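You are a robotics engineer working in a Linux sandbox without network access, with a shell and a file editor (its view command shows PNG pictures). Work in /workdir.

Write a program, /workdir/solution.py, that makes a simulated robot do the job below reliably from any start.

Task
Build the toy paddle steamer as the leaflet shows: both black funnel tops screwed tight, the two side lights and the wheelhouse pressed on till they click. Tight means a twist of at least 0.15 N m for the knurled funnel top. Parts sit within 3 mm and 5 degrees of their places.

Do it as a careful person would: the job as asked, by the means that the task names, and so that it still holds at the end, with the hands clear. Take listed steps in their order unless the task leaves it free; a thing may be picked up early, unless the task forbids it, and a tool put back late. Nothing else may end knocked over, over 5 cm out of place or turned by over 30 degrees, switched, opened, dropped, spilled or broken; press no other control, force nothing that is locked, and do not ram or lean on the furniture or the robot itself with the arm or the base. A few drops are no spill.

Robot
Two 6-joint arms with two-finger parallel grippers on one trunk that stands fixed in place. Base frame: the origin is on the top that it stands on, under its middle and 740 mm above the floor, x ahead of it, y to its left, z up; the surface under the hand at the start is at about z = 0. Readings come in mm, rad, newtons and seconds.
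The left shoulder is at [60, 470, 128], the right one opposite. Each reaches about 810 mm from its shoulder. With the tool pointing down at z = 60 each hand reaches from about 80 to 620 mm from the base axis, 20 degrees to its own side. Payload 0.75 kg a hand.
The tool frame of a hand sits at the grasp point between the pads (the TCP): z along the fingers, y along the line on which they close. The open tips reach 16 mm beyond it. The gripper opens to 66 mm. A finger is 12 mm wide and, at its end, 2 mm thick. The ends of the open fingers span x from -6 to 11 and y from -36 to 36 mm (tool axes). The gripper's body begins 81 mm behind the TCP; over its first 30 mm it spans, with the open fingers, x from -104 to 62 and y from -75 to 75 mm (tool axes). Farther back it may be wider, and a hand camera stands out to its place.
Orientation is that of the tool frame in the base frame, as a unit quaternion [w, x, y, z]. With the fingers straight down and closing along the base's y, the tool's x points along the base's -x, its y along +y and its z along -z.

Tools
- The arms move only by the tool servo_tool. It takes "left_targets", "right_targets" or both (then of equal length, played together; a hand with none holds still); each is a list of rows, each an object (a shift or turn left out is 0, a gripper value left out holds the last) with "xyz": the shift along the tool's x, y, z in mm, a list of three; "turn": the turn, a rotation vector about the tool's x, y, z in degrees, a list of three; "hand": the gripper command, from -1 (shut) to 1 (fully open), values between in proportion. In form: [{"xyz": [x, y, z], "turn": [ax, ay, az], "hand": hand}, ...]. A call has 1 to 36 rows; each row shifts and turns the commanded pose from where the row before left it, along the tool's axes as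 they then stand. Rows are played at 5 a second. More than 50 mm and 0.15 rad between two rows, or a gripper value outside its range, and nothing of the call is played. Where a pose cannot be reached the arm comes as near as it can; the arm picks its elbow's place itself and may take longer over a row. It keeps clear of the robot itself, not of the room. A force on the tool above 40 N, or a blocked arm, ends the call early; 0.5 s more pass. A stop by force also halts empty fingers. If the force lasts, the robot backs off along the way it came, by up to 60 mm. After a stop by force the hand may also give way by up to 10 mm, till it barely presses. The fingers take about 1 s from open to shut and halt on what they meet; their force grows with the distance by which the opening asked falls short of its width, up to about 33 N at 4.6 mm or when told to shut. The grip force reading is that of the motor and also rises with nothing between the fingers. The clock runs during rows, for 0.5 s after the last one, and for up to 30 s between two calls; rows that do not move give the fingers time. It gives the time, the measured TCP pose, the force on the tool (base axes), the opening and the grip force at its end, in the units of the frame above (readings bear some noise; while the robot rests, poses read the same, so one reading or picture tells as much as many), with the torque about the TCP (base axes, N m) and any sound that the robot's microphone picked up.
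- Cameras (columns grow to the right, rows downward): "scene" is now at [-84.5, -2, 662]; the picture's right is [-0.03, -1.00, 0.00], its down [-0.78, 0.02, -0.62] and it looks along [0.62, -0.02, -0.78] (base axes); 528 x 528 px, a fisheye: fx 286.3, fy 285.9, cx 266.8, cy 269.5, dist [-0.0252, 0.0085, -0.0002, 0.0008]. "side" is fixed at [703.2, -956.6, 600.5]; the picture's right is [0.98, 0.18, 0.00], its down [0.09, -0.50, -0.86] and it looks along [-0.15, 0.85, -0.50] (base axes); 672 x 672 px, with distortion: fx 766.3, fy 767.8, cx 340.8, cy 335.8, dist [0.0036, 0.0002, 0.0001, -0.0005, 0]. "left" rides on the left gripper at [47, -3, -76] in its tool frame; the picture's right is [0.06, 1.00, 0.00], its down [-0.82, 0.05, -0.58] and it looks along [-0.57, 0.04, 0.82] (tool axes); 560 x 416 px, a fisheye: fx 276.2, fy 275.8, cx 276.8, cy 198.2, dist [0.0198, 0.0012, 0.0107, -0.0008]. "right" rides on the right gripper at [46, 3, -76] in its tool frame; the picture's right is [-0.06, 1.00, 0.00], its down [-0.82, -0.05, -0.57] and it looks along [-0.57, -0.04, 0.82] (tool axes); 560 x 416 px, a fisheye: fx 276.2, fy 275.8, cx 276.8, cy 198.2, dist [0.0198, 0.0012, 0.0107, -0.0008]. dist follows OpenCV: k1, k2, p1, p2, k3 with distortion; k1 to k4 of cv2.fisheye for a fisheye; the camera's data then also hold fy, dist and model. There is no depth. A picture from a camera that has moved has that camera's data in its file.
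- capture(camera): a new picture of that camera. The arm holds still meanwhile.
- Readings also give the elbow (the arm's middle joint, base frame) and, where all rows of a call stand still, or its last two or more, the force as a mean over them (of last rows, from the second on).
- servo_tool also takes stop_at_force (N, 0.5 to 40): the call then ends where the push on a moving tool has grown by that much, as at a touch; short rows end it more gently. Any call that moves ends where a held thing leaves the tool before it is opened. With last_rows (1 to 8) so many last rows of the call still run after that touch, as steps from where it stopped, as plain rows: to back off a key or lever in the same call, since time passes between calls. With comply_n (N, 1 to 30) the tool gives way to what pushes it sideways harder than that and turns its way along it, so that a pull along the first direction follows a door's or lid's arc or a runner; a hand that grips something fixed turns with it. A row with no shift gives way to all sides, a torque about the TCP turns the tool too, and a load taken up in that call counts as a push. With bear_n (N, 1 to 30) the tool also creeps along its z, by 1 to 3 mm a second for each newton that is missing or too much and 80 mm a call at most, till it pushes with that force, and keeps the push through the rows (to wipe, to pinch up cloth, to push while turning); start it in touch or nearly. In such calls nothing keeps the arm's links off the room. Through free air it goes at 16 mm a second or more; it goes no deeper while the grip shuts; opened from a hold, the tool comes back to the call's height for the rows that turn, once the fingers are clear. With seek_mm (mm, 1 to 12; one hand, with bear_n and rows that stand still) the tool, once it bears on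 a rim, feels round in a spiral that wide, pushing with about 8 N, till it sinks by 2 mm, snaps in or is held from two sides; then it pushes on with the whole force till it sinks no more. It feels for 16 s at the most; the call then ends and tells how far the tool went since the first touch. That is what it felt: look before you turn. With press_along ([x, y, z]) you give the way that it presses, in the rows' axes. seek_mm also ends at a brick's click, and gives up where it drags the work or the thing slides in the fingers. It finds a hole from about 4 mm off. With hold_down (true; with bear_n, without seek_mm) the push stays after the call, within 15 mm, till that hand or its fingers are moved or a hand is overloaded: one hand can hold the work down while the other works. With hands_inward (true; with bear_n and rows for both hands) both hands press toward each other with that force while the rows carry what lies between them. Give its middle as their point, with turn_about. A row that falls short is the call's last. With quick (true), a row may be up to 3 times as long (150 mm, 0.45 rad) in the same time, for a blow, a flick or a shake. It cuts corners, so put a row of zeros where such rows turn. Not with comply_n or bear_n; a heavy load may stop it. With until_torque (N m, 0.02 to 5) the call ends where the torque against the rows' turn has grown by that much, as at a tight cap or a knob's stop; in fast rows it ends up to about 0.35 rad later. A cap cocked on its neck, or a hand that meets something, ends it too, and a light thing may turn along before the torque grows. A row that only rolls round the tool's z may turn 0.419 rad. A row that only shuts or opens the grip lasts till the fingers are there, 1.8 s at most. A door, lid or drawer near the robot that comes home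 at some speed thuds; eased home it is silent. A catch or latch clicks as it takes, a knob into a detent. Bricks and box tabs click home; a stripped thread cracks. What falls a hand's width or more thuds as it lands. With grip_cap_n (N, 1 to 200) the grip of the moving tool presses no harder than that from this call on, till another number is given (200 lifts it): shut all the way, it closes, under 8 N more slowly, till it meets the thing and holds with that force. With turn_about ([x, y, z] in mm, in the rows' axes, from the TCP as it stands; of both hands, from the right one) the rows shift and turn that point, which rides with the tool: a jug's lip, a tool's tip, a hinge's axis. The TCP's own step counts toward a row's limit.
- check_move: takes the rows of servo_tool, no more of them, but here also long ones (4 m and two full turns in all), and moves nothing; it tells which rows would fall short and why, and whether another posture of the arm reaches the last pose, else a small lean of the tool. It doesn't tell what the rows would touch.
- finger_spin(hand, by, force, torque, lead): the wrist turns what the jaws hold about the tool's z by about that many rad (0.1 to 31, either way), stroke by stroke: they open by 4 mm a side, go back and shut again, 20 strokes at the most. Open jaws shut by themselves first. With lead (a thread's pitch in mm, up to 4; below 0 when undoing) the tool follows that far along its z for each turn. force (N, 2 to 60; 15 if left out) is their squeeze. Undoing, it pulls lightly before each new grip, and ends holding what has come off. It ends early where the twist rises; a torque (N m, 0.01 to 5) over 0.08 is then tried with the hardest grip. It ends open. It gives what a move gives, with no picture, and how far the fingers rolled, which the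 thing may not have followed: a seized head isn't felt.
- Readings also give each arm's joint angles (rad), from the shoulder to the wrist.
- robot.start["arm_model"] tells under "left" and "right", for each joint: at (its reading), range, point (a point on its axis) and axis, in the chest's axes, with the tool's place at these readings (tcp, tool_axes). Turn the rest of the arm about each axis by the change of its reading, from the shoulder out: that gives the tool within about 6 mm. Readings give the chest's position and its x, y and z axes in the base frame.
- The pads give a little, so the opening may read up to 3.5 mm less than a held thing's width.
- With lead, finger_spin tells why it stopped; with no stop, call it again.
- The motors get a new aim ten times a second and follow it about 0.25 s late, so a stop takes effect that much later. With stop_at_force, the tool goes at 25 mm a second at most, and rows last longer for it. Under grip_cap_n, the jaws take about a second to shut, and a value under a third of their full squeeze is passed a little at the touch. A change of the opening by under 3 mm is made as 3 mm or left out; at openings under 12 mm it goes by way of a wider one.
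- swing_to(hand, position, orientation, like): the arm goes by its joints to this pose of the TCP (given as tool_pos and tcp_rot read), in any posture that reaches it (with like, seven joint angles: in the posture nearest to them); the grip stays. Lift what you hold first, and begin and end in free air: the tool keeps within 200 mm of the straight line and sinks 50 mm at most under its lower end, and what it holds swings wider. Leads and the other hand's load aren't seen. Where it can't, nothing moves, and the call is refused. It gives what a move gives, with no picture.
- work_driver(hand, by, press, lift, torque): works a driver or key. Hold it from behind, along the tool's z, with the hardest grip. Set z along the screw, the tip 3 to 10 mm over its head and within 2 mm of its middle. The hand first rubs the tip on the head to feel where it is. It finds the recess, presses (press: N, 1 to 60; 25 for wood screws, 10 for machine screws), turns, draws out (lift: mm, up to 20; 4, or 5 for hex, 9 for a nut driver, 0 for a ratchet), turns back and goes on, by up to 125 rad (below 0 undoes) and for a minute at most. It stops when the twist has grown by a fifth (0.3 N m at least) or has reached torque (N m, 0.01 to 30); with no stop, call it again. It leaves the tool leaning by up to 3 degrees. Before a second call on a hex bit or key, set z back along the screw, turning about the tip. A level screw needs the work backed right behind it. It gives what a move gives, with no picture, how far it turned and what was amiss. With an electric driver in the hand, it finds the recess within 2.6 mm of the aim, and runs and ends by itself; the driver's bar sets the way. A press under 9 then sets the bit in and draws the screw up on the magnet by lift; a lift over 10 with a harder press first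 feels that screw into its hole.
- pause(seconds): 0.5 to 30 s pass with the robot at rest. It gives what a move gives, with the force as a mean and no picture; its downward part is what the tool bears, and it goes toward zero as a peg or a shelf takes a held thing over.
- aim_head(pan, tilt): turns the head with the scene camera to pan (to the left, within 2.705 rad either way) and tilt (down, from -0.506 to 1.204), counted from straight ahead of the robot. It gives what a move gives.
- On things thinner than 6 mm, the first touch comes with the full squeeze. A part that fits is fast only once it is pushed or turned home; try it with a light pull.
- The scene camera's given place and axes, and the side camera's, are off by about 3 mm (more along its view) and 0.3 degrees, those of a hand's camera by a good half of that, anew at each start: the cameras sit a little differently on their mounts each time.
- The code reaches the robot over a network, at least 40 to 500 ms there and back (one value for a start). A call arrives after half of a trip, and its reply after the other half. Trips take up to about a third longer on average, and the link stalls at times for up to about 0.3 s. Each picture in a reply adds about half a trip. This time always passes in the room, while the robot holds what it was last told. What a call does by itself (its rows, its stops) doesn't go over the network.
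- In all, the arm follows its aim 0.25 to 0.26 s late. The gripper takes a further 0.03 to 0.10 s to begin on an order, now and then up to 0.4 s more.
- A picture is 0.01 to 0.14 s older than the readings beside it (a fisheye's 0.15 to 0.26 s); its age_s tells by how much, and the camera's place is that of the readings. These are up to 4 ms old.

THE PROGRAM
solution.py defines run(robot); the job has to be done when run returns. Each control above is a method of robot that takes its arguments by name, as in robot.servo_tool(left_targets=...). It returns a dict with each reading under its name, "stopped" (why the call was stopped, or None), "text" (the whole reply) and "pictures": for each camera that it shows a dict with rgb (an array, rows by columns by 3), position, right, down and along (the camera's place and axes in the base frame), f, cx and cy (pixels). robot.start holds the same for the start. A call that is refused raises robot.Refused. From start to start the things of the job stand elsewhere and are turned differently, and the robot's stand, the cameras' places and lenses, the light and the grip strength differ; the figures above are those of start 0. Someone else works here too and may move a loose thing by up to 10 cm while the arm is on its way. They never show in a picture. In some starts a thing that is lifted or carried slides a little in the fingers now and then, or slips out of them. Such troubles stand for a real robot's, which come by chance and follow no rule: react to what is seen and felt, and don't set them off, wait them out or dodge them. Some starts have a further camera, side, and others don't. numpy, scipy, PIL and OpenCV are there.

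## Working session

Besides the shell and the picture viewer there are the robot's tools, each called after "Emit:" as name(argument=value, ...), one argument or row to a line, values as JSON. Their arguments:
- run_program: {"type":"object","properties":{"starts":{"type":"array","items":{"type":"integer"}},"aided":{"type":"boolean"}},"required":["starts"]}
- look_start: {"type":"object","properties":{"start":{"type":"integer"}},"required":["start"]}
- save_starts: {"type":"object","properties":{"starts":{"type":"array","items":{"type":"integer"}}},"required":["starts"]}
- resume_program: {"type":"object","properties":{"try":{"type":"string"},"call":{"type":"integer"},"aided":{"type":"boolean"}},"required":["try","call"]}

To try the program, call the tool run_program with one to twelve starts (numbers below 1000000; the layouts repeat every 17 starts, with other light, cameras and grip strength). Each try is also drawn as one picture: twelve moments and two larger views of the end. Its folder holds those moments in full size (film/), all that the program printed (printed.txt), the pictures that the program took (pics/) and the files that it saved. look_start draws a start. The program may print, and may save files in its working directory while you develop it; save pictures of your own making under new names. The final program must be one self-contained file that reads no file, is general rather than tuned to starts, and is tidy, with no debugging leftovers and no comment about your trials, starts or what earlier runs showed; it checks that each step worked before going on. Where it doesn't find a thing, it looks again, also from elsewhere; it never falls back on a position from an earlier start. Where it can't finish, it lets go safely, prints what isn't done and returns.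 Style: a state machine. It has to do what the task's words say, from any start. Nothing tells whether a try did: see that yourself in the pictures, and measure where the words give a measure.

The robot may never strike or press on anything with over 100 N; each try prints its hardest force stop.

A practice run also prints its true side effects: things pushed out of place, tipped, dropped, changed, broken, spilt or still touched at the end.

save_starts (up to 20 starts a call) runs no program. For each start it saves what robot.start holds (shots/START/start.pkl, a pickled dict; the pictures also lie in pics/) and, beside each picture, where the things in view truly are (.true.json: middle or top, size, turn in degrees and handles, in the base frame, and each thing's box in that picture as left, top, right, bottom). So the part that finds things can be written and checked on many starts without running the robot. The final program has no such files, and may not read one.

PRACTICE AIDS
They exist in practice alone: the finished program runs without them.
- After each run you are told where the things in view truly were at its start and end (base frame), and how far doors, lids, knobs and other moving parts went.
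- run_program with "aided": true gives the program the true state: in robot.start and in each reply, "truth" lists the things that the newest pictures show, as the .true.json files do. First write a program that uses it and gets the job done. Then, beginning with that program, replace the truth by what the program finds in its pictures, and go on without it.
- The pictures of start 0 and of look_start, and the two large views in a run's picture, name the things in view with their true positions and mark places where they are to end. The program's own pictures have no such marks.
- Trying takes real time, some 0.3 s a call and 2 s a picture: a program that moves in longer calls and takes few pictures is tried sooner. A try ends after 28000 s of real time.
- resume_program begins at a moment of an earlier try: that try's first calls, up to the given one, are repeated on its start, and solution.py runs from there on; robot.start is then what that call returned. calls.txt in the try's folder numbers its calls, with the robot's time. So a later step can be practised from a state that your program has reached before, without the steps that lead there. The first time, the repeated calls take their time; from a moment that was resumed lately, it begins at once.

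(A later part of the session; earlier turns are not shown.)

```bash
cd /workdir; wc -l src/*.py w/*.py; cat src/a_math.py src/b_colour.py src/c_shape.py
```

```text
   115 src/a_math.py
   122 src/b_colour.py
   208 src/c_shape.py
    85 src/d_edges.py
   178 src/e_parts.py
    86 src/f_belief.py
   158 src/g_arm.py
   324 src/h_see.py
    74 src/i_world.py
   206 src/j_plan.py
   116 src/k_harbour.py
   158 src/l_drive.py
   350 src/m_job.py
   110 w/ba.py
    10 w/build.py
    19 w/cmp.py
    33 w/core.py
   139 w/dev.py
    35 w/dry.py
   132 w/e.py
    19 w/e2.py
    19 w/e3.py
    31 w/e4.py
    27 w/e5.py
     6 w/ed.py
    73 w/exlib.py
    64 w/fake.py
    28 w/geo.py
    21 w/jd.py
    15 w/kin0.py
     6 w/m.py
    20 w/maps.py
    10 w/mast.py
    29 w/mock.py
    10 w/mont.py
    12 w/plot.py
    20 w/rect.py
    13 w/s1.py
    22 w/s2.py
    33 w/s3.py
    18 w/s4.py
    53 w/s5.py
    40 w/s6.py
    15 w/s7.py
    32 w/s8.py
    23 w/s9.py
    58 w/shapes.py
    11 w/t.py
    13 w/t1.py
    12 w/t10.py
    19 w/t11.py
     9 w/t12.py
    13 w/t13.py
    26 w/t14.py
    23 w/t15.py
     5 w/t16.py
    10 w/t17.py
    20 w/t18.py
    10 w/t2.py
    13 w/t3.py
    19 w/t4.py
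    43 w/t5.py
    25 w/t6.py
    22 w/t7.py
    18 w/t8.py
    17 w/t9.py
    20 w/x1.py
  3723 total
import cv2
import numpy as np
from scipy.sparse import coo_matrix
from scipy.sparse.csgraph import dijkstra
from scipy.spatial import ConvexHull
from scipy.spatial.transform import Rotation


# ---------------------------------------------------------------------------
# Rigid motions (mm and rad; a pose is a 4 x 4 matrix, a twist is shift + turn)
# ---------------------------------------------------------------------------

rad = np.radians
UP = np.array([0.0, 0.0, 1.0])


def unit(v):
    return v / np.maximum(np.linalg.norm(v, axis=-1, keepdims=True), 1e-12)


def norm(v):
    return float(np.linalg.norm(v))


def wrap(angle):
    return (angle + np.pi) % (2 * np.pi) - np.pi


def heading(v):
    return np.arctan2(v[..., 1], v[..., 0])


def between(a, b):
    """The angle between unit vectors."""
    return np.arccos(np.clip((a * b).sum(-1), -1, 1))


def rot(vector):
    return Rotation.from_rotvec(vector).as_matrix()


def rotvec(matrix):
    return Rotation.from_matrix(matrix).as_rotvec()


def pose(place=(0, 0, 0), axes=None):
    place = np.asarray(place, float)
    T = np.zeros(place.shape[:-1] + (4, 4))
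    T[..., :3, :3] = np.eye(3) if axes is None else axes
    T[..., :3, 3] = place
    T[..., 3, 3] = 1
    return T


def turn(axis, angle):
    """The pose (or poses) turned about axis 0, 1 or 2."""
    T = pose(np.zeros(np.shape(angle) + (3,)))
    i, j = (axis + 1) % 3, (axis + 2) % 3
    T[..., i, i] = T[..., j, j] = np.cos(angle)
    T[..., j, i], T[..., i, j] = np.sin(angle), -np.sin(angle)
    return T


def inverse(T):
    axes = np.swapaxes(T[..., :3, :3], -1, -2)
    return pose(-(axes @ T[..., :3, 3:])[..., 0], axes)


def apply(T, points):
    return np.asarray(points, float) @ np.swapaxes(T[..., :3, :3], -1, -2) + (
        T[:3, 3] if T.ndim == 2 else T[..., None, :3, 3])


def raised(T, height):
    return pose(np.multiply.outer(height, UP)) @ T


def backed(T, distance):
    """A tool pose drawn back along its fingers."""
    return T @ pose(np.multiply.outer(distance, -UP))


def nudged(T, twist):
    """T shifted, and turned about its own origin, in its parent's axes."""
    return pose(T[:3, 3] + twist[..., :3], rot(twist[..., 3:]) @ T[:3, :3])


def difference(A, B):
    """The twist that nudges B into A."""
    return np.r_[A[:3, 3] - B[:3, 3], rotvec(A[:3, :3] @ B[:3, :3].T)]


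def twist_map(origin, axes=np.eye(3)):
    """Takes a twist about origin, given in axes, to one about the base origin."""
    M = np.zeros((6, 6))
    M[:3, :3] = M[3:, 3:] = axes
    M[:3, 3:] = np.cross(origin, axes.T).T
    return M


def aligned(T, axis, direction):
    """T turned the short way until one of its axes has the direction."""
    swing = unit(np.cross(T[:3, axis], direction)) * between(T[:3, axis], direction)
    return nudged(T, np.r_[0, 0, 0, swing])


def spread(length, spacing):
    """Evenly spaced fractions of a length."""
    count = max(1, int(length / spacing + 0.37))
    return (np.arange(count) + 0.5) / count


def grid(*values):
    """All combinations of the values, as one flat array for each."""
    return [v.ravel() for v in np.meshgrid(*values, indexing="ij")]


# ---------------------------------------------------------------------------
# Colours and pictures
# ---------------------------------------------------------------------------

(ANY, HOLE, UNSEEN, WOOD, TEAL, BLUE, RED, YELLOW, TAN, GREEN, ORANGE,
 WHITE, GREY, PALE, STEEL, BLACK, SKIN) = range(17)

# For each paint: hue and its leeway (degrees), saturation range, brightness range.
PAINTS = {
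    WOOD: (28, 5, 0.30, 0.70, 0.15, 0.85),
    TEAL: (189, 7, 0.20, 0.70, 0.08, 1.00),
    BLUE: (220, 7, 0.30, 1.00, 0.09, 1.00),
    RED: (1, 6, 0.45, 1.00, 0.12, 1.00),
    YELLOW: (44, 8, 0.58, 1.00, 0.15, 1.00),
    TAN: (40, 4, 0.33, 0.62, 0.45, 1.00),
    GREEN: (130, 16, 0.33, 1.00, 0.09, 1.00),
    ORANGE: (24, 5, 0.70, 1.00, 0.50, 1.00),
    WHITE: (0, 180, 0.00, 0.18, 0.35, 1.00),
    GREY: (0, 180, 0.00, 0.28, 0.10, 0.60),
    PALE: (0, 180, 0.00, 0.25, 0.15, 1.00),
    STEEL: (0, 180, 0.00, 0.35, 0.08, 1.00),
    BLACK: (0, 180, 0.00, 1.00, 0.00, 0.24),
    SKIN: (26, 8, 0.25, 0.60, 0.22, 1.00),
}
USUAL_COLOURS = {WOOD: (0.562, 0.41, 0.275), TEAL: (0.414, 0.60, 0.63)}
TABLE_DEPTH, TABLE_HALF_WIDTH = 700, 780


def on_table(points, margin=0.0):
    x, y = points[..., 0], points[..., 1]
    return (x > margin) & (x < TABLE_DEPTH - margin) & (np.abs(y) < TABLE_HALF_WIDTH - margin)


def camera_pose(data):
    u, _, vt = np.linalg.svd(np.array([data["right"], data["down"], data["along"]], float).T)
    return pose(data["position"], u @ vt)


def paint_matches(rgb, paints, shade=1.0):
    """How well each pixel fits each of the paints, from 0 to 1; shade lets them be darker."""
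    hue, saturation, value = cv2.split(cv2.cvtColor(rgb, cv2.COLOR_RGB2HSV))
    grain = 0.012 / (value + 0.01)
    hue_blur, saturation_blur = 2 + 60 * grain / (saturation + 0.05), 0.06 + grain
    match = np.zeros((SKIN + 1,) + hue.shape, np.float32)
    for paint in paints:
        middle, leeway, pale, vivid, dark, bright = PAINTS[paint]
        off = (np.maximum(180 - np.abs(np.abs(hue - middle) - 180) - leeway, 0) / hue_blur) ** 2
        off += (np.maximum(np.maximum(pale - saturation, saturation - vivid), 0) / saturation_blur) ** 2
        off += (np.maximum(shade * dark - value, 0) / (0.2 * shade * dark + 0.001)) ** 2
        if bright < 1:
            off += (np.maximum(value - bright, 0) / 0.07) ** 2
        match[paint] = np.exp(-0.5 * np.minimum(off, 30))
    return match


class Picture:
    """One picture, with its lens and with how well each pixel matches each paint."""

    def __init__(self, data):
        self.raw = cv2.GaussianBlur(data["rgb"].astype(np.float32) / 255, (0, 0), 0.6)
        self.height, self.width = self.raw.shape[:2]
        self.focal = np.array([data["f"], data.get("fy", data["f"])])
        self.centre = np.array([data["cx"], data["cy"]])
        self.dist = np.array(data["dist"], float)
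        self.read_pose = camera_pose(data)
        self.rgb = self.match = None

    def cast(self, camera, gain):
        """The gain that gives table and trays their usual colours, and its weight; wood's glare misleads."""
        u, v = grid(np.arange(4, self.width, 6), np.arange(4, self.height, 6))
        rays = self.rays(np.c_[u, v]) @ camera[:3, :3].T
        floor = camera[:3, 3] - rays * (camera[2, 3] / np.minimum(rays[:, 2:], -1e-6))
        samples = self.raw[v, u][on_table(floor, 20) & (self.raw[v, u].max(1) < 0.98)]
        weight = 0.001
        for _ in range(3 if len(samples) else 0):
            match = paint_matches(samples[None] * np.float32(gain), USUAL_COLOURS)[:, 0]
            wood, teal = (np.log(usual / (samples[match[paint] > 0.2] + 0.005)) for paint, usual in USUAL_COLOURS.items())
            teal = teal[teal[:, 1] < np.log(gain[1]) + 0.6]
            both = np.vstack([wood, teal])
            if len(both) > 150:
                tint, weight = (teal, 1) if len(teal) > 80 else (both, 0.1)
                gain = np.exp(np.median(tint - tint[:, 1:2], 0) + np.median(both[:, 1]))
        return gain, weight

    def balance(self, gain):
        self.rgb = self.raw * np.float32(gain)
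        self.match = paint_matches(self.rgb, PAINTS, 0.55)

    def bend(self, angle):
        square = angle * angle
        k = self.dist
        return angle * (1 + square * (k[0] + square * (k[1] + square * (k[2] + square * k[3]))))

    def project(self, points):
        """Pixels of points given in the camera's frame."""
        radius = np.maximum(np.hypot(points[..., 0], points[..., 1]), 1e-9)
        scale = self.bend(np.minimum(np.arctan2(radius, points[..., 2]), 1.6)) / radius
        return points[..., :2] * scale[..., None] * self.focal + self.centre

    def rays(self, pixels):
        """Unit rays through pixels, in the camera's frame."""
        flat = (np.asarray(pixels, float) - self.centre) / self.focal
        bent = np.maximum(np.linalg.norm(flat, axis=-1, keepdims=True), 1e-9)
        angles = np.linspace(0, 1.6, 400)
        angle = np.interp(bent, self.bend(angles), angles)
        return np.concatenate([flat / bent * np.sin(angle), np.cos(angle)], -1)

    def inside(self, pixels, margin=4):
        u, v = pixels[..., 0], pixels[..., 1]
        return ((u > margin) & (v > margin) & (u < self.width - 1 - margin) & (v < self.height - 1 - margin)
                & (np.linalg.norm((pixels - self.centre) / self.focal, axis=-1) < 1.05))

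    def matches(self, paint, pixels):
        u = np.clip(np.rint(pixels[..., 0]).astype(int), 0, self.width - 1)
        v = np.clip(np.rint(pixels[..., 1]).astype(int), 0, self.height - 1)
        return self.match[paint, v, u]

    def colours(self, pixels):
        pixels = pixels.astype(np.float32)
        return cv2.remap(self.rgb, pixels[..., 0], pixels[..., 1], cv2.INTER_CUBIC, borderMode=cv2.BORDER_REPLICATE)


# ---------------------------------------------------------------------------
# Solids: what a ray meets, which edges a camera can see, how near a point is
# ---------------------------------------------------------------------------

def circle(x, y, z, radius, spacing=2.0):
    """Points, tangents and outward directions round a level circle."""
    count = int(np.clip(2 * np.pi * radius / spacing, 12, 48))
    a = np.arange(count) * 2 * np.pi / count
    out = np.c_[np.cos(a), np.sin(a), np.zeros(count)]
    return out * radius + [x, y, z], np.cross(UP, out), out


def edge_rows(points, tangent, face_a, face_b, crease):
    """One row for each edge point; a crease also shows with both faces in view."""
    columns = [np.broadcast_to(v, points.shape) for v in (points, tangent, face_a, face_b)]
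    return np.hstack(columns + [np.full((len(points), 1), float(crease))])


def facing_edges(rows, eye):
    sight = eye - rows[:, :3]
    a = (sight * rows[:, 6:9]).sum(1) > 0
    b = (sight * rows[:, 9:12]).sum(1) > 0
    return (a != b) | (a & b & (rows[:, 12] > 0))


class Block:
    """A convex solid; spots (x, y, radius, paint) are holes or marks on its top."""

    def __init__(self, corners, paint, spots=(), spacing=4.0, margin=0.0):
        self.corners = corners = np.array(corners, float)
        self.paint, self.spots = paint, spots
        skin = ConvexHull(corners)
        planes = np.unique(skin.equations.round(6) + 0.0, axis=0)
        self.normals, self.offsets = planes[:, :3], margin - planes[:, 3]
        self.centre = (corners.min(0) + corners.max(0)) / 2
        self.radius = np.linalg.norm(corners - self.centre, axis=1).max() + 2 * margin
        rows = []
        for facet, others in enumerate(skin.neighbors):
            for k, other in enumerate(others):
                a, b = skin.equations[[facet, other], :3]
                if other > facet and a @ b < 0.99999:
                    start, end = corners[np.delete(skin.simplices[facet], k)]
                    points = start + np.outer(spread(norm(end - start), spacing), end - start)
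                    rows.append(edge_rows(points, unit(end - start), a, b, max(a[2], b[2]) > 0.99))
        for x, y, radius, _ in spots:
            rows.append(edge_rows(*circle(x, y, corners[:, 2].max(), radius)[:2], UP, UP, True))
        self.rows = np.vstack(rows)

    def edges(self, eye):
        return self.rows[:, :6], facing_edges(self.rows, eye)

    def distance(self, points):
        return (points @ self.normals.T - self.offsets).max(1)

    def meet(self, eye, rays):
        slope = rays @ self.normals.T
        depth = (self.offsets - self.normals @ eye) / np.where(slope == 0, 1e-12, slope)
        entering = np.where(slope < 0, depth, -np.inf)
        near, rise = entering.max(1), self.normals[entering.argmax(1), 2]
        far = np.where(slope >= 0, depth, np.inf).min(1)
        paint = np.full(len(rays), self.paint)
        where = eye[:2] + near[:, None] * rays[:, :2]
        for x, y, radius, spot in self.spots:
            paint[(np.hypot(where[:, 0] - x, where[:, 1] - y) < radius) & (rise > 0.99)] = spot
        return np.where((near < far) & (near > 0), near, np.inf), paint, rise


class Lathe:
    """An upright solid of revolution; its profile lists (radius, z, paint) from below."""

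    def __init__(self, profile, x=0.0, y=0.0, spacing=2.0):
        self.axis = np.array([x, y, 0.0])
        table = np.array(profile, float)
        self.start, self.end = table[:-1, :2], table[1:, :2]
        self.paints = table[1:, 2].astype(int)
        self.run = unit(self.end - self.start)
        self.length = np.linalg.norm(self.end - self.start, axis=1)
        self.normal = np.c_[self.run[:, 1], -self.run[:, 0]]
        self.low, self.high = table[:, 1].min(), table[:, 1].max()
        self.width = table[:, 0].max()
        self.centre = np.array([x, y, (self.low + self.high) / 2])
        self.radius = np.hypot(self.width, (self.high - self.low) / 2)
        rows = []
        for i in range(1, len(self.start)):
            points, tangents, out = circle(x, y, self.start[i, 1], self.start[i, 0], spacing)
            a, b = (out * n[0] + UP * n[1] for n in self.normal[i - 1:i + 1])
            sharp = self.normal[i - 1] @ self.normal[i] < 0.3
            rows.append(edge_rows(points, tangents, a, b, sharp or self.paints[i - 1] != self.paints[i]))
        self.rows = np.vstack(rows)
        walls = [(i, s) for i in np.flatnonzero(self.normal[:, 0] > 0.2) for s in spread(self.length[i], spacing)]
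        self.wall = np.array([i for i, _ in walls])
        self.wall_points = np.array([self.start[i] + s * (self.end[i] - self.start[i]) for i, s in walls])

    def edges(self, eye):
        local = eye - self.axis
        (r, z), (a, b) = self.wall_points.T, self.normal[self.wall].T
        cosine = (a * r - b * (local[2] - z)) / (a * max(norm(local[:2]), 1e-6))
        found, seen = [self.rows[:, :6]], [facing_edges(self.rows, eye)]
        for side in (-1, 1):
            angle = heading(local) + side * np.arccos(np.clip(cosine, -1, 1))
            out = np.c_[np.cos(angle), np.sin(angle), np.zeros(len(r))]
            run = self.run[self.wall]
            found.append(np.hstack([self.axis + out * r[:, None] + np.outer(z, UP),
                                    out * run[:, :1] + UP * run[:, 1:]]))
            seen.append(np.abs(cosine) < 0.95)
        return np.vstack(found), np.concatenate(seen)

    def distance(self, points):
        out = np.hypot(points[:, 0] - self.axis[0], points[:, 1] - self.axis[1]) - self.width
        over = np.maximum(points[:, 2] - self.high, self.low - points[:, 2])
        return np.where((out > 0) & (over > 0), np.hypot(out, over), np.maximum(out, over))

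    def meet(self, eye, rays):
        o = eye - self.axis
        a, b = self.normal.T
        level = (self.normal * self.start).sum(1) - b * o[2]
        dz = rays[:, 2:]
        qa = a * a * (rays[:, :2] ** 2).sum(1, keepdims=True) - (b * dz) ** 2
        qb = a * a * (rays[:, :2] @ o[:2])[:, None] + level * b * dz
        square = qb * qb - qa * (a * a * (o[:2] @ o[:2]) - level ** 2)
        root = np.sqrt(np.where(np.abs(a) < 1e-6, 0, np.where(square < 0, np.nan, square)))
        qa = np.where(qa == 0, 1e-12, qa)
        depth = np.stack([(-qb - root) / qa, (-qb + root) / qa])
        dr = np.hypot(o[0] + depth * rays[:, :1], o[1] + depth * rays[:, 1:2]) - self.start[:, 0]
        dh = o[2] + depth * dz - self.start[:, 1]
        along = dr * self.run[:, 0] + dh * self.run[:, 1]
        good = (along >= 0) & (along <= self.length) & (np.abs(dr * a + dh * b) < 0.01) & (depth > 0)
        depth = np.where(good, depth, np.inf).min(0)
        face = depth.argmin(1)
        return depth.min(1), self.paints[face], b[face]


class Shape:
    """Solids that move together, with a ball that holds them all."""

    def __init__(self, *solids):
        self.solids = solids
        self.points = np.vstack([solid.rows[:, :3] for solid in solids])
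        self.low, self.high = self.points.min(0), self.points.max(0)
        self.centre = (self.low + self.high) / 2
        self.radius = np.linalg.norm(self.points - self.centre, axis=1).max() + 4


def prism(outline, low, high, paint, *spots, **options):
    return Block([(x, y, z) for x, y in outline for z in (low, high)], paint, spots, **options)


def box(xs, ys, zs, paint, **options):
    return prism([(x, y) for x in xs for y in ys], *zs, paint, **options)


def rod(radius, low, high, paint, x=0.0, y=0.0, spacing=2.0):
    return Lathe([(0, low, paint), (radius, low, paint), (radius, high, paint), (0, high, paint)], x, y, spacing)


def mirrored(half):
    return [(x, side * y) for x, y in half for side in (-1, 1)]


def rounded(back, front, width, radius):
    arc = [(radius * (1 - np.cos(a)), width - radius * (1 - np.sin(a))) for a in np.linspace(0, np.pi / 2, 4)]
    return mirrored([(back + x, y) for x, y in arc] + [(front - x, y) for x, y in arc])


class Hits:
    """What each ray from the eye meets first: the table or one of the (shape, pose) pairs."""

    def __init__(self, placed, eye, rays):
        depth = -eye[2] / np.minimum(rays[:, 2], -1e-9)
        table = on_table(eye + depth[:, None] * rays)
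        self.depth = np.where(table, depth, np.inf)
        self.paint = np.where(table, WOOD, ANY)
        self.rise = table * 1.0
        self.body = np.full(len(rays), -1)
        self.solid = np.full(len(rays), -1)
        for index, (shape, T) in enumerate(placed):
            local_eye, local_rays = (eye - T[:3, 3]) @ T[:3, :3], rays @ T[:3, :3]
            for number, solid in enumerate(shape.solids if self.near(shape, local_eye, local_rays).size else ()):
                near = self.near(solid, local_eye, local_rays)
                if near.size:
                    depth, paint, rise = solid.meet(local_eye, local_rays[near])
                    first = depth < self.depth[near]
                    hit = near[first]
                    self.depth[hit], self.paint[hit], self.rise[hit] = depth[first], paint[first], rise[first] * T[2, 2]
                    self.body[hit], self.solid[hit] = index, number

    @staticmethod
    def near(ball, eye, rays):
        offset = ball.centre - eye
        return np.flatnonzero(offset @ offset - np.maximum(rays @ offset, 0) ** 2 < ball.radius ** 2 + 1)


def gaps(placed, centres, radii, most=30.0):
    """How far each ball is from the nearest of the (shape, pose) pairs, up to a most."""
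    points = centres.reshape(-1, 3)
    radii = np.broadcast_to(radii, centres.shape[:-1]).ravel()
    gap = np.full(len(points), most)
    for shape, T in placed:
        offset = points - apply(T, shape.centre)
        near = np.flatnonzero(np.einsum("ij,ij->i", offset, offset) < (shape.radius + radii + most) ** 2)
        local = (points[near] - T[:3, 3]) @ T[:3, :3]
        close = np.maximum(shape.low - local, local - shape.high).max(1) < radii[near] + most
        near, local = near[close], local[close]
        for solid in shape.solids if near.size else ():
            gap[near] = np.minimum(gap[near], solid.distance(local) - radii[near])
    return gap.reshape(centres.shape[:-1])
```

```bash
cd /workdir; cat src/d_edges.py src/e_parts.py
```

```text
# ---------------------------------------------------------------------------
# Edges: where a model says they are, and where the picture has them
# ---------------------------------------------------------------------------

class Outline:
    """The visible edge points of the first of the placed shapes, with the paint on either side."""

    def __init__(self, picture, camera, placed, spacing, side=1.6):
        shape, T = placed[0]
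        self.picture = picture
        eye = camera[:3, 3]
        found = [solid.edges(apply(inverse(T), eye)) for solid in shape.solids]
        rows = np.vstack([rows[seen] for rows, seen in found])
        owner = np.concatenate([np.full(seen.sum(), n) for n, (_, seen) in enumerate(found)])
        self.points, self.tangents = rows[:, :3], rows[:, 3:]
        self.move(inverse(camera) @ T)
        keep = np.flatnonzero(picture.inside(self.pixels))
        direction = heading(self.across[keep]) % np.pi // 0.8
        cells = (self.pixels[keep] // spacing) @ [4, 4000] + direction
        keep = keep[np.unique(cells, return_index=True)[1]] if spacing > 3 else keep
        pixels, across = self.pixels[keep], self.across[keep]
        probes = picture.rays(np.vstack([pixels - side * across, pixels + side * across]))
        hits = Hits(placed, eye, probes @ camera[:3, :3].T)
        depth, paint, rise, body, solid = (
            v.reshape(2, -1) for v in (hits.depth, hits.paint, hits.rise, hits.body, hits.solid))
        own = (body == 0) & (solid == owner[keep])
        distance = np.linalg.norm(self.seen_at[keep], axis=1)
        hidden = (depth < distance - np.where(own, 12, 2.5)).any(0) | (paint == UNSEEN).any(0)
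        shaded = own.all(0) & (np.abs(rise[0] - rise[1]) > 0.7) & (paint[0] > UNSEEN)
        useful = own.any(0) & ~hidden & ((paint[0] != paint[1]) | shaded) & (paint.max(0) > UNSEEN)
        cells = (pixels // spacing) @ [256, 256000] + paint.T @ [1, 16]
        chosen = np.flatnonzero(useful)[np.unique(cells[useful], return_index=True)[1]]
        self.rows = keep[chosen]
        self.points, self.tangents = self.points[self.rows], self.tangents[self.rows]
        self.paint, self.own = paint[:, chosen], body[:, chosen] == 0
        self.step = np.where(self.paint[0] == self.paint[1], np.sign(rise[1] - rise[0])[chosen], 0)
        self.move(inverse(camera) @ T)

    def __len__(self):
        return len(self.points)

    def move(self, in_camera):
        """Projects the points anew, for another pose of the shape in the camera's frame."""
        self.seen_at = apply(in_camera, self.points)
        self.pixels = self.picture.project(self.seen_at)
        run = self.picture.project(self.seen_at + 0.1 * self.tangents @ in_camera[:3, :3].T) - self.pixels
        self.across = unit(run[:, ::-1] * [1, -1])

    def slopes(self):
        """Pixels across each edge for one mm along each axis of the camera."""
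        moved = self.picture.project(self.seen_at + 0.01 * np.eye(3)[:, None])
        return ((moved - self.pixels) * self.across).sum(2).T * 100

    def agreement(self, pixels, side):
        """How well the paints on both sides fit, for edges at pixels (..., point, 2)."""
        at = [pixels - side * self.across, pixels + side * self.across]
        fit = 1.0
        for a, b in ((0, 1), (1, 0)):
            match = self.picture.matches(self.paint[a], at[a])
            unlike = 1 - self.picture.matches(self.paint[b], at[a])
            known = self.paint[a] > UNSEEN
            other = np.where(self.own[a] | (self.paint[a] == self.paint[b]), match, np.maximum(match, 0.4 * unlike))
            fit = fit * np.where(known, other, np.where(self.paint[a] == HOLE, 0.6 + 0.4 * unlike, unlike))
        return fit

    def measure(self, reach):
        """Offsets of the picture's edges along the normals, and how sure each is."""
        steps = np.arange(-reach - 1.5, reach + 1.6, 0.5)
        line = self.pixels + steps[:, None, None] * self.across
        run = self.across[:, ::-1] * [0.8, -0.8]
        strip = sum(self.picture.colours(line + k * run) for k in (-1, 0, 1)) / 3
        change = strip[2:] - strip[:-2]
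        strength = np.linalg.norm(change, axis=2) / np.sqrt(np.abs(strip[1:-1].max(2)) + 0.15)
        darker_hole = (self.paint[0] == HOLE) * 1.0 - (self.paint[1] == HOLE)
        wanted = np.where(np.maximum(*self.paint) == WHITE, self.step + darker_hole, self.step)
        before, middle, after = strength[:-2], strength[1:-1], strength[2:]
        peak = (middle > before) & (middle >= after) & (change[1:-1].sum(2) * wanted >= 0)
        offsets = steps[2:-2, None] + 0.25 * (before - after) / np.minimum(before - 2 * middle + after, -1e-9)
        sure = peak * middle ** 2 / (middle ** 2 + 0.06 ** 2) * self.agreement(line[2:-2], 2.0)
        best = (sure * np.exp(-0.5 * (steps[2:-2, None] / reach) ** 2)).argmax(0)
        column = np.arange(len(self))
        sure = sure[best, column]
        return np.where(sure > 0.15, offsets[best, column], 0), np.where(sure > 0.15, sure, 0)


# ---------------------------------------------------------------------------
# The toy's parts (x toward the bow, z up), how they rest and how to hold them
# ---------------------------------------------------------------------------

DOWN = turn(1, np.pi)
SPINS = turn(2, rad(np.arange(0, 360, 15)))
HALF_TURNS = turn(2, np.array([0, np.pi]))
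NO_TURN = np.eye(4)[None]
PAD_MIDDLE = 3.0


class Kind:
    """A sort of thing: its shape, the patches of paint that give it away, and its grips.

    A patch is {paint: (x, z, area)}. A pinch is (x, z, width, dislike); depth is how far
    along the fingers it lies. A thing without spins is round, and with a length it can also
    be held end to end. Rough is how far the shape may be from the real one.
    """

    def __init__(self, shape, patches, pinches=(), depth=13, spins=None, rests=(), rough=0.15, length=0,
                 across=PAD_MIDDLE):
        self.shape, self.patches, self.rough = shape, patches, rough
        self.large = bool(shape.radius > 65)
        self.round = spins is None and bool(pinches)
        self.same = SPINS if self.round else NO_TURN
        self.rests = [raised(T, -apply(T, shape.points)[:, 2].min()) for T in rests or [np.eye(4)]]
        self.probes = shape.points[np.unique(shape.points // 9, axis=0, return_index=True)[1]]
        if pinches:
            spins = NO_TURN if spins is None else spins
            tilts = rad(np.arange(-140, 141, 10) if self.round else np.arange(-60, 61, 10))
            pinch, spin, tilt = grid(np.arange(len(pinches)), np.arange(len(spins)), tilts)
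            x, z, self.widths, self.dislikes = np.array(pinches, float)[pinch].T
            self.grips = pose(np.c_[x, 0 * x, z]) @ spins[spin] @ turn(1, -tilt) @ DOWN
            if length:
                ends = pose((0, 0, length / 2)) @ turn(0, np.array([1, -1]) * np.pi / 2) @ DOWN
                self.grips = np.concatenate([self.grips, ends])
                self.widths, self.dislikes = np.r_[self.widths, length, length], np.r_[self.dislikes, 1, 1]
            self.grips = self.grips @ pose((-across, 0, -depth))


UPRIGHT, LYING, INVERTED = np.eye(4), turn(1, np.pi / 2), turn(1, np.pi)
ROD_X, ROD_TOP = 28, 134.5
ROD_HOLES = [(-ROD_X, 0, 4.9, HOLE), (ROD_X, 0, 4.9, HOLE)]
BOILER_HOLE = (0, 0, 14.7, HOLE)


def hull_shape():
    plan = np.array(mirrored([(-88, 50), (75, 50), (95, 48), (117, 42.7), (140, 33.1), (156, 23.3),
                              (165, 16.3), (174.8, 0)]))
    inset = np.c_[np.where(plan[:, 0] > 150, 1, -1 * (plan[:, 0] < 0)), np.sign(plan[:, 1])]
    solids = [prism(plan, 20.4, 33, BLUE, BOILER_HOLE, (57, 40, 9.3, RED), (57, -40, 9.3, GREEN)),
              prism(plan - inset, 0, 30, RED)]
    for side in (-1, 1):
        fork = (side * 28.4, side * 41.6)
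        solids += [box((-143, -88), fork, (8.2, 22), RED), box((-143, -134.5), fork, (22, 32.5), RED),
                   box((-123, -88), fork, (22, 32.5), RED), rod(3.1, 33, 42, STEEL, 57, side * 40),
                   Lathe([(0, 33, STEEL), (4.55, 33, STEEL), (4.55, 123, STEEL), (4, 124, STEEL),
                          (4, ROD_TOP - 1, STEEL), (3, ROD_TOP, STEEL), (0, ROD_TOP, STEEL)], side * ROD_X, 0, 3)]
    return Shape(*solids)


def deck_shape():
    plan = mirrored([(-82.2, 29.2), (110, 29.2), (124, 27.9), (135, 23.8), (147, 16.6), (154, 9.8), (158.8, 0)])
    socket = Lathe([(0, 8, TAN), (7.6, 8, TAN), (7.6, 27.4, TAN), (4.3, 27.4, TAN), (0, 27.4, HOLE)], 139.3)
    return Shape(prism(plan, 0, 8, TAN, BOILER_HOLE, *ROD_HOLES), socket,
                 rod(3, 8, 15.7, TAN, -69), rod(3, 8, 15.7, TAN, 108))


def tray_shape(x, y, *fittings):
    walls = [box((12 - x, x - 12), (side * y, side * (y - 3)), (1, 13.1), TEAL, spacing=7) for side in (-1, 1)]
    walls += [box((side * x, side * (x - 3)), (12 - y, y - 12), (1, 13.1), TEAL, spacing=7) for side in (-1, 1)]
    return Shape(prism(rounded(-x, x, y, 12), 0, 4, TEAL, spacing=7), *walls, *fittings)


def lathe(*profile, spacing=2.0):
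    return Shape(Lathe(profile, spacing=spacing))


def flat_pinches(places, middle, z, width):
    return [(x, z, width, ((x - middle) / 45) ** 2) for x in places]


def light_kind(paint):
    shape = lathe((0, 0, HOLE), (3.5, 0, HOLE), (7.9, 0, paint), (7.9, 15, paint), (5.8, 21.7, paint),
                  (0, 22.8, paint), spacing=1.5)
    return Kind(shape, {paint: (0, 11, 300)}, [(0, 10, 16, 0)], rests=[UPRIGHT, LYING], length=22.8)


def figure_kind(paint, cap):
    shape = lathe((0, 0, paint), (9.25, 0, paint), (9.25, 14.4, paint), (7.2, 24, paint), (8, 26.5, SKIN),
                  (8, 32, SKIN), (8.4, 32.1, WHITE), (cap, 37.5, WHITE), (0, 37.5, WHITE))
    return Kind(shape, {paint: (0, 11, 280)}, [(0, 13, 18.5, 0), (0, 33, 16.5, 1.5)], rests=[UPRIGHT, LYING])


def mast_shape():
    pole = Lathe([(0, 0, WHITE), (4, 0, WHITE), (4, 45.5, WHITE), (8.8, 45.5, BLUE), (8.8, 57.7, BLUE),
                  (4, 57.7, BLUE), (4, 99, WHITE), (3, 100, WHITE), (0, 100, WHITE)])
    flag = [(x, y, z) for x, z in ((-3, 78), (-3, 96), (-28, 87)) for y in (-0.5, 0.5)]
    return Shape(pole, Block(flag, RED, spacing=2))


HULL = Kind(hull_shape(), {BLUE: (30, 32, 20000)},
            [(x, z, 9.1, z / 80 + 3 * (x < 0)) for x in (-ROD_X, ROD_X) for z in (52, 97)], 8, SPINS)
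BOILER = Kind(lathe((0, 0, GREY), (13.8, 0, GREY), (13.8, 35.5, GREY), (10.8, 41, GREY), (6.1, 41, GREY),
                    (0, 41, ORANGE)), {ORANGE: (0, 41, 115), GREY: (0, 21, 950)}, [(0, 31, 28, 0)], rests=[UPRIGHT, LYING])
WHEEL = Kind(Shape(rod(23.2, -24.7, 24.7, YELLOW, spacing=3), rod(4.1, 24.7, 41, WHITE), rod(4.1, -41, -24.7, WHITE)),
             {YELLOW: (0, 0, 2200)}, [(0, 0, 46, 0)], depth=3, rests=[LYING], rough=0.3)
WHEEL.same = np.concatenate([SPINS, INVERTED @ SPINS])
DECK = Kind(deck_shape(), {TAN: (35, 7, 11000)}, flat_pinches(range(-60, 106, 15), 35, 3.5, 58.4), 15, HALF_TURNS)
CABIN = Kind(Shape(prism(rounded(-46.2, 88.1, 23.2, 6), 0, 34, WHITE, BOILER_HOLE, *ROD_HOLES)),
             {WHITE: (23, 25, 6500)}, flat_pinches(range(-30, 76, 15), 25, 22, 46.4), 13, HALF_TURNS)
ROOF = Kind(Shape(prism(rounded(-52, 94.1, 28, 7.7), 0, 7.2, BLUE, *ROD_HOLES), rod(3.8, 7.2, 17.3, BLUE, 72)),
            {BLUE: (21, 6, 7500)}, flat_pinches(range(-30, 76, 15), 21, 3.0, 56), 15, HALF_TURNS)
FUNNEL = Kind(lathe((0, 0, HOLE), (5, 0, HOLE), (11.8, 0, YELLOW), (11.8, 39, YELLOW), (10.8, 40, YELLOW),
                    (5, 40, YELLOW), (0, 40, HOLE)),
              {YELLOW: (0, 20, 800)}, [(0, 24, 23.6, 0)], rests=[UPRIGHT, LYING])
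TOP = Kind(lathe((0, 0, BLACK), (14.25, 0, BLACK), (14.25, 14.5, BLACK), (13.2, 15.5, BLACK), (0, 15.5, BLACK)),
           {BLACK: (0, 8, 720)}, [(0, 8, 28.5, 0)], depth=11, rests=[UPRIGHT, LYING], across=0)
HOUSE = Kind(lathe((0, 0, PALE), (16.4, 0, PALE), (16.4, 11.7, PALE), (16.4, 21.6, BLACK), (16.4, 24.2, PALE),
                   (17.4, 24.2, RED), (17.4, 25.4, RED), (8.3, 29, RED), (0, 29.8, RED)),
             {RED: (0, 27, 780)}, [(0, 12, 32.8, 0)], rests=[UPRIGHT, LYING])
RING = Kind(lathe(*[(12.7 + 4.5 * np.sin(a), 4.5 - 4.5 * np.cos(a), ORANGE) for a in np.linspace(0, 2 * np.pi, 17)]),
            {ORANGE: (0, 4.5, 650)}, [(0, 3.5, 34, 0)], depth=15)
MAST = Kind(mast_shape(), {BLUE: (0, 52, 250)}, [(0, 51, 17.6, 0), (0, 70, 8, 1.5)], spins=SPINS)
SMALL_TRAY = Kind(tray_shape(130.3, 100.2, rod(9, 4, 24, TEAL, -92, 60)), {TEAL: (0, 5, 42000)}, rough=3)
BIG_TRAY = Kind(tray_shape(145, 133.2), {TEAL: (0, 5, 50000)}, rough=3)
EASEL = Kind(Shape(box((0, 188), (-210, 210), (0, 2), PALE, spacing=8),
                   Block([(x + t, y, z) for x, z in ((188, 0), (44, 260)) for t in (0, 3) for y in (-210, 210)],
                         PALE, spacing=8)), {PALE: (70, 2, 55000)}, rough=3)
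BIN = Kind(Shape(Block([(x, y, 0) for x, y in rounded(-119, 119, 77, 20)]
                       + [(x, y, 60) for x, y in rounded(-135, 135, 106, 25)], BLUE, spacing=8),
                 box((-115, 115), (-85, 85), (55, 72), UNSEEN, spacing=30)), {BLUE: (0, 35, 35000)}, rough=5)
FURNITURE = (SMALL_TRAY, BIG_TRAY, EASEL, BIN)

THINGS = {
    "hull": HULL, "big tray": BIG_TRAY, "small tray": SMALL_TRAY, "easel": EASEL, "first bin": BIN, "second bin": BIN,
    "boiler": BOILER, "paddle wheel": WHEEL, "deck": DECK, "cabin": CABIN, "roof": ROOF,
    "green light": light_kind(GREEN), "red light": light_kind(RED), "aft funnel": FUNNEL, "fore funnel": FUNNEL,
    "aft top": TOP, "fore top": TOP, "wheelhouse": HOUSE, "sailor": figure_kind(GREEN, 6.6),
    "captain": figure_kind(BLUE, 8.3), "life ring": RING, "mast": MAST,
}


class Step:
    """One step of the leaflet: a part's seat on another, and how far it slides down to get there.

    Drop is how much of that way it may go on its own where the fingers cannot follow.
    """

    def __init__(self, part, base, place, slide, fastening=None, drop=0, axes=UPRIGHT):
        self.part, self.base, self.seat = part, base, pose(place) @ axes
        self.slide, self.fastening, self.drop = slide, fastening, drop


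PRESSED, SCREWED = "pressed", "screwed"
HULL_STEPS = [
    Step("boiler", "hull", (0, 0, 20.4), 12.6, drop=8),
    Step("paddle wheel", "hull", (-128.7, 0, 26.1), 29.6, axes=turn(0, np.pi / 2)),
    Step("green light", "hull", (57, -40, 33), 9, PRESSED),
    Step("red light", "hull", (57, 40, 33), 9, PRESSED),
    Step("deck", "hull", (0, 0, 33), ROD_TOP - 33, drop=8),
    Step("cabin", "hull", (0, 0, 41), ROD_TOP - 41),
    Step("roof", "hull", (0, 0, 75), ROD_TOP - 75, drop=4),
]
TOPSIDE_STEPS = [
    Step("aft funnel", "hull", (-ROD_X, 0, 82), ROD_TOP - 82),
    Step("fore funnel", "hull", (ROD_X, 0, 82), ROD_TOP - 82),
    Step("aft top", "hull", (-ROD_X, 0, 122), ROD_TOP - 122, SCREWED),
    Step("fore top", "hull", (ROD_X, 0, 122), ROD_TOP - 122, SCREWED),
    Step("wheelhouse", "roof", (72, 0, 7.2), 10.1, PRESSED),
    Step("sailor", "deck", (-69, 0, 8), 7.7),
    Step("captain", "deck", (108, 0, 8), 7.7),
    Step("life ring", "deck", (139.3, 0, 8), 19.4, drop=12),
    Step("mast", "deck", (139.3, 0, 8), 19.4),
]
STEPS = HULL_STEPS + TOPSIDE_STEPS
```

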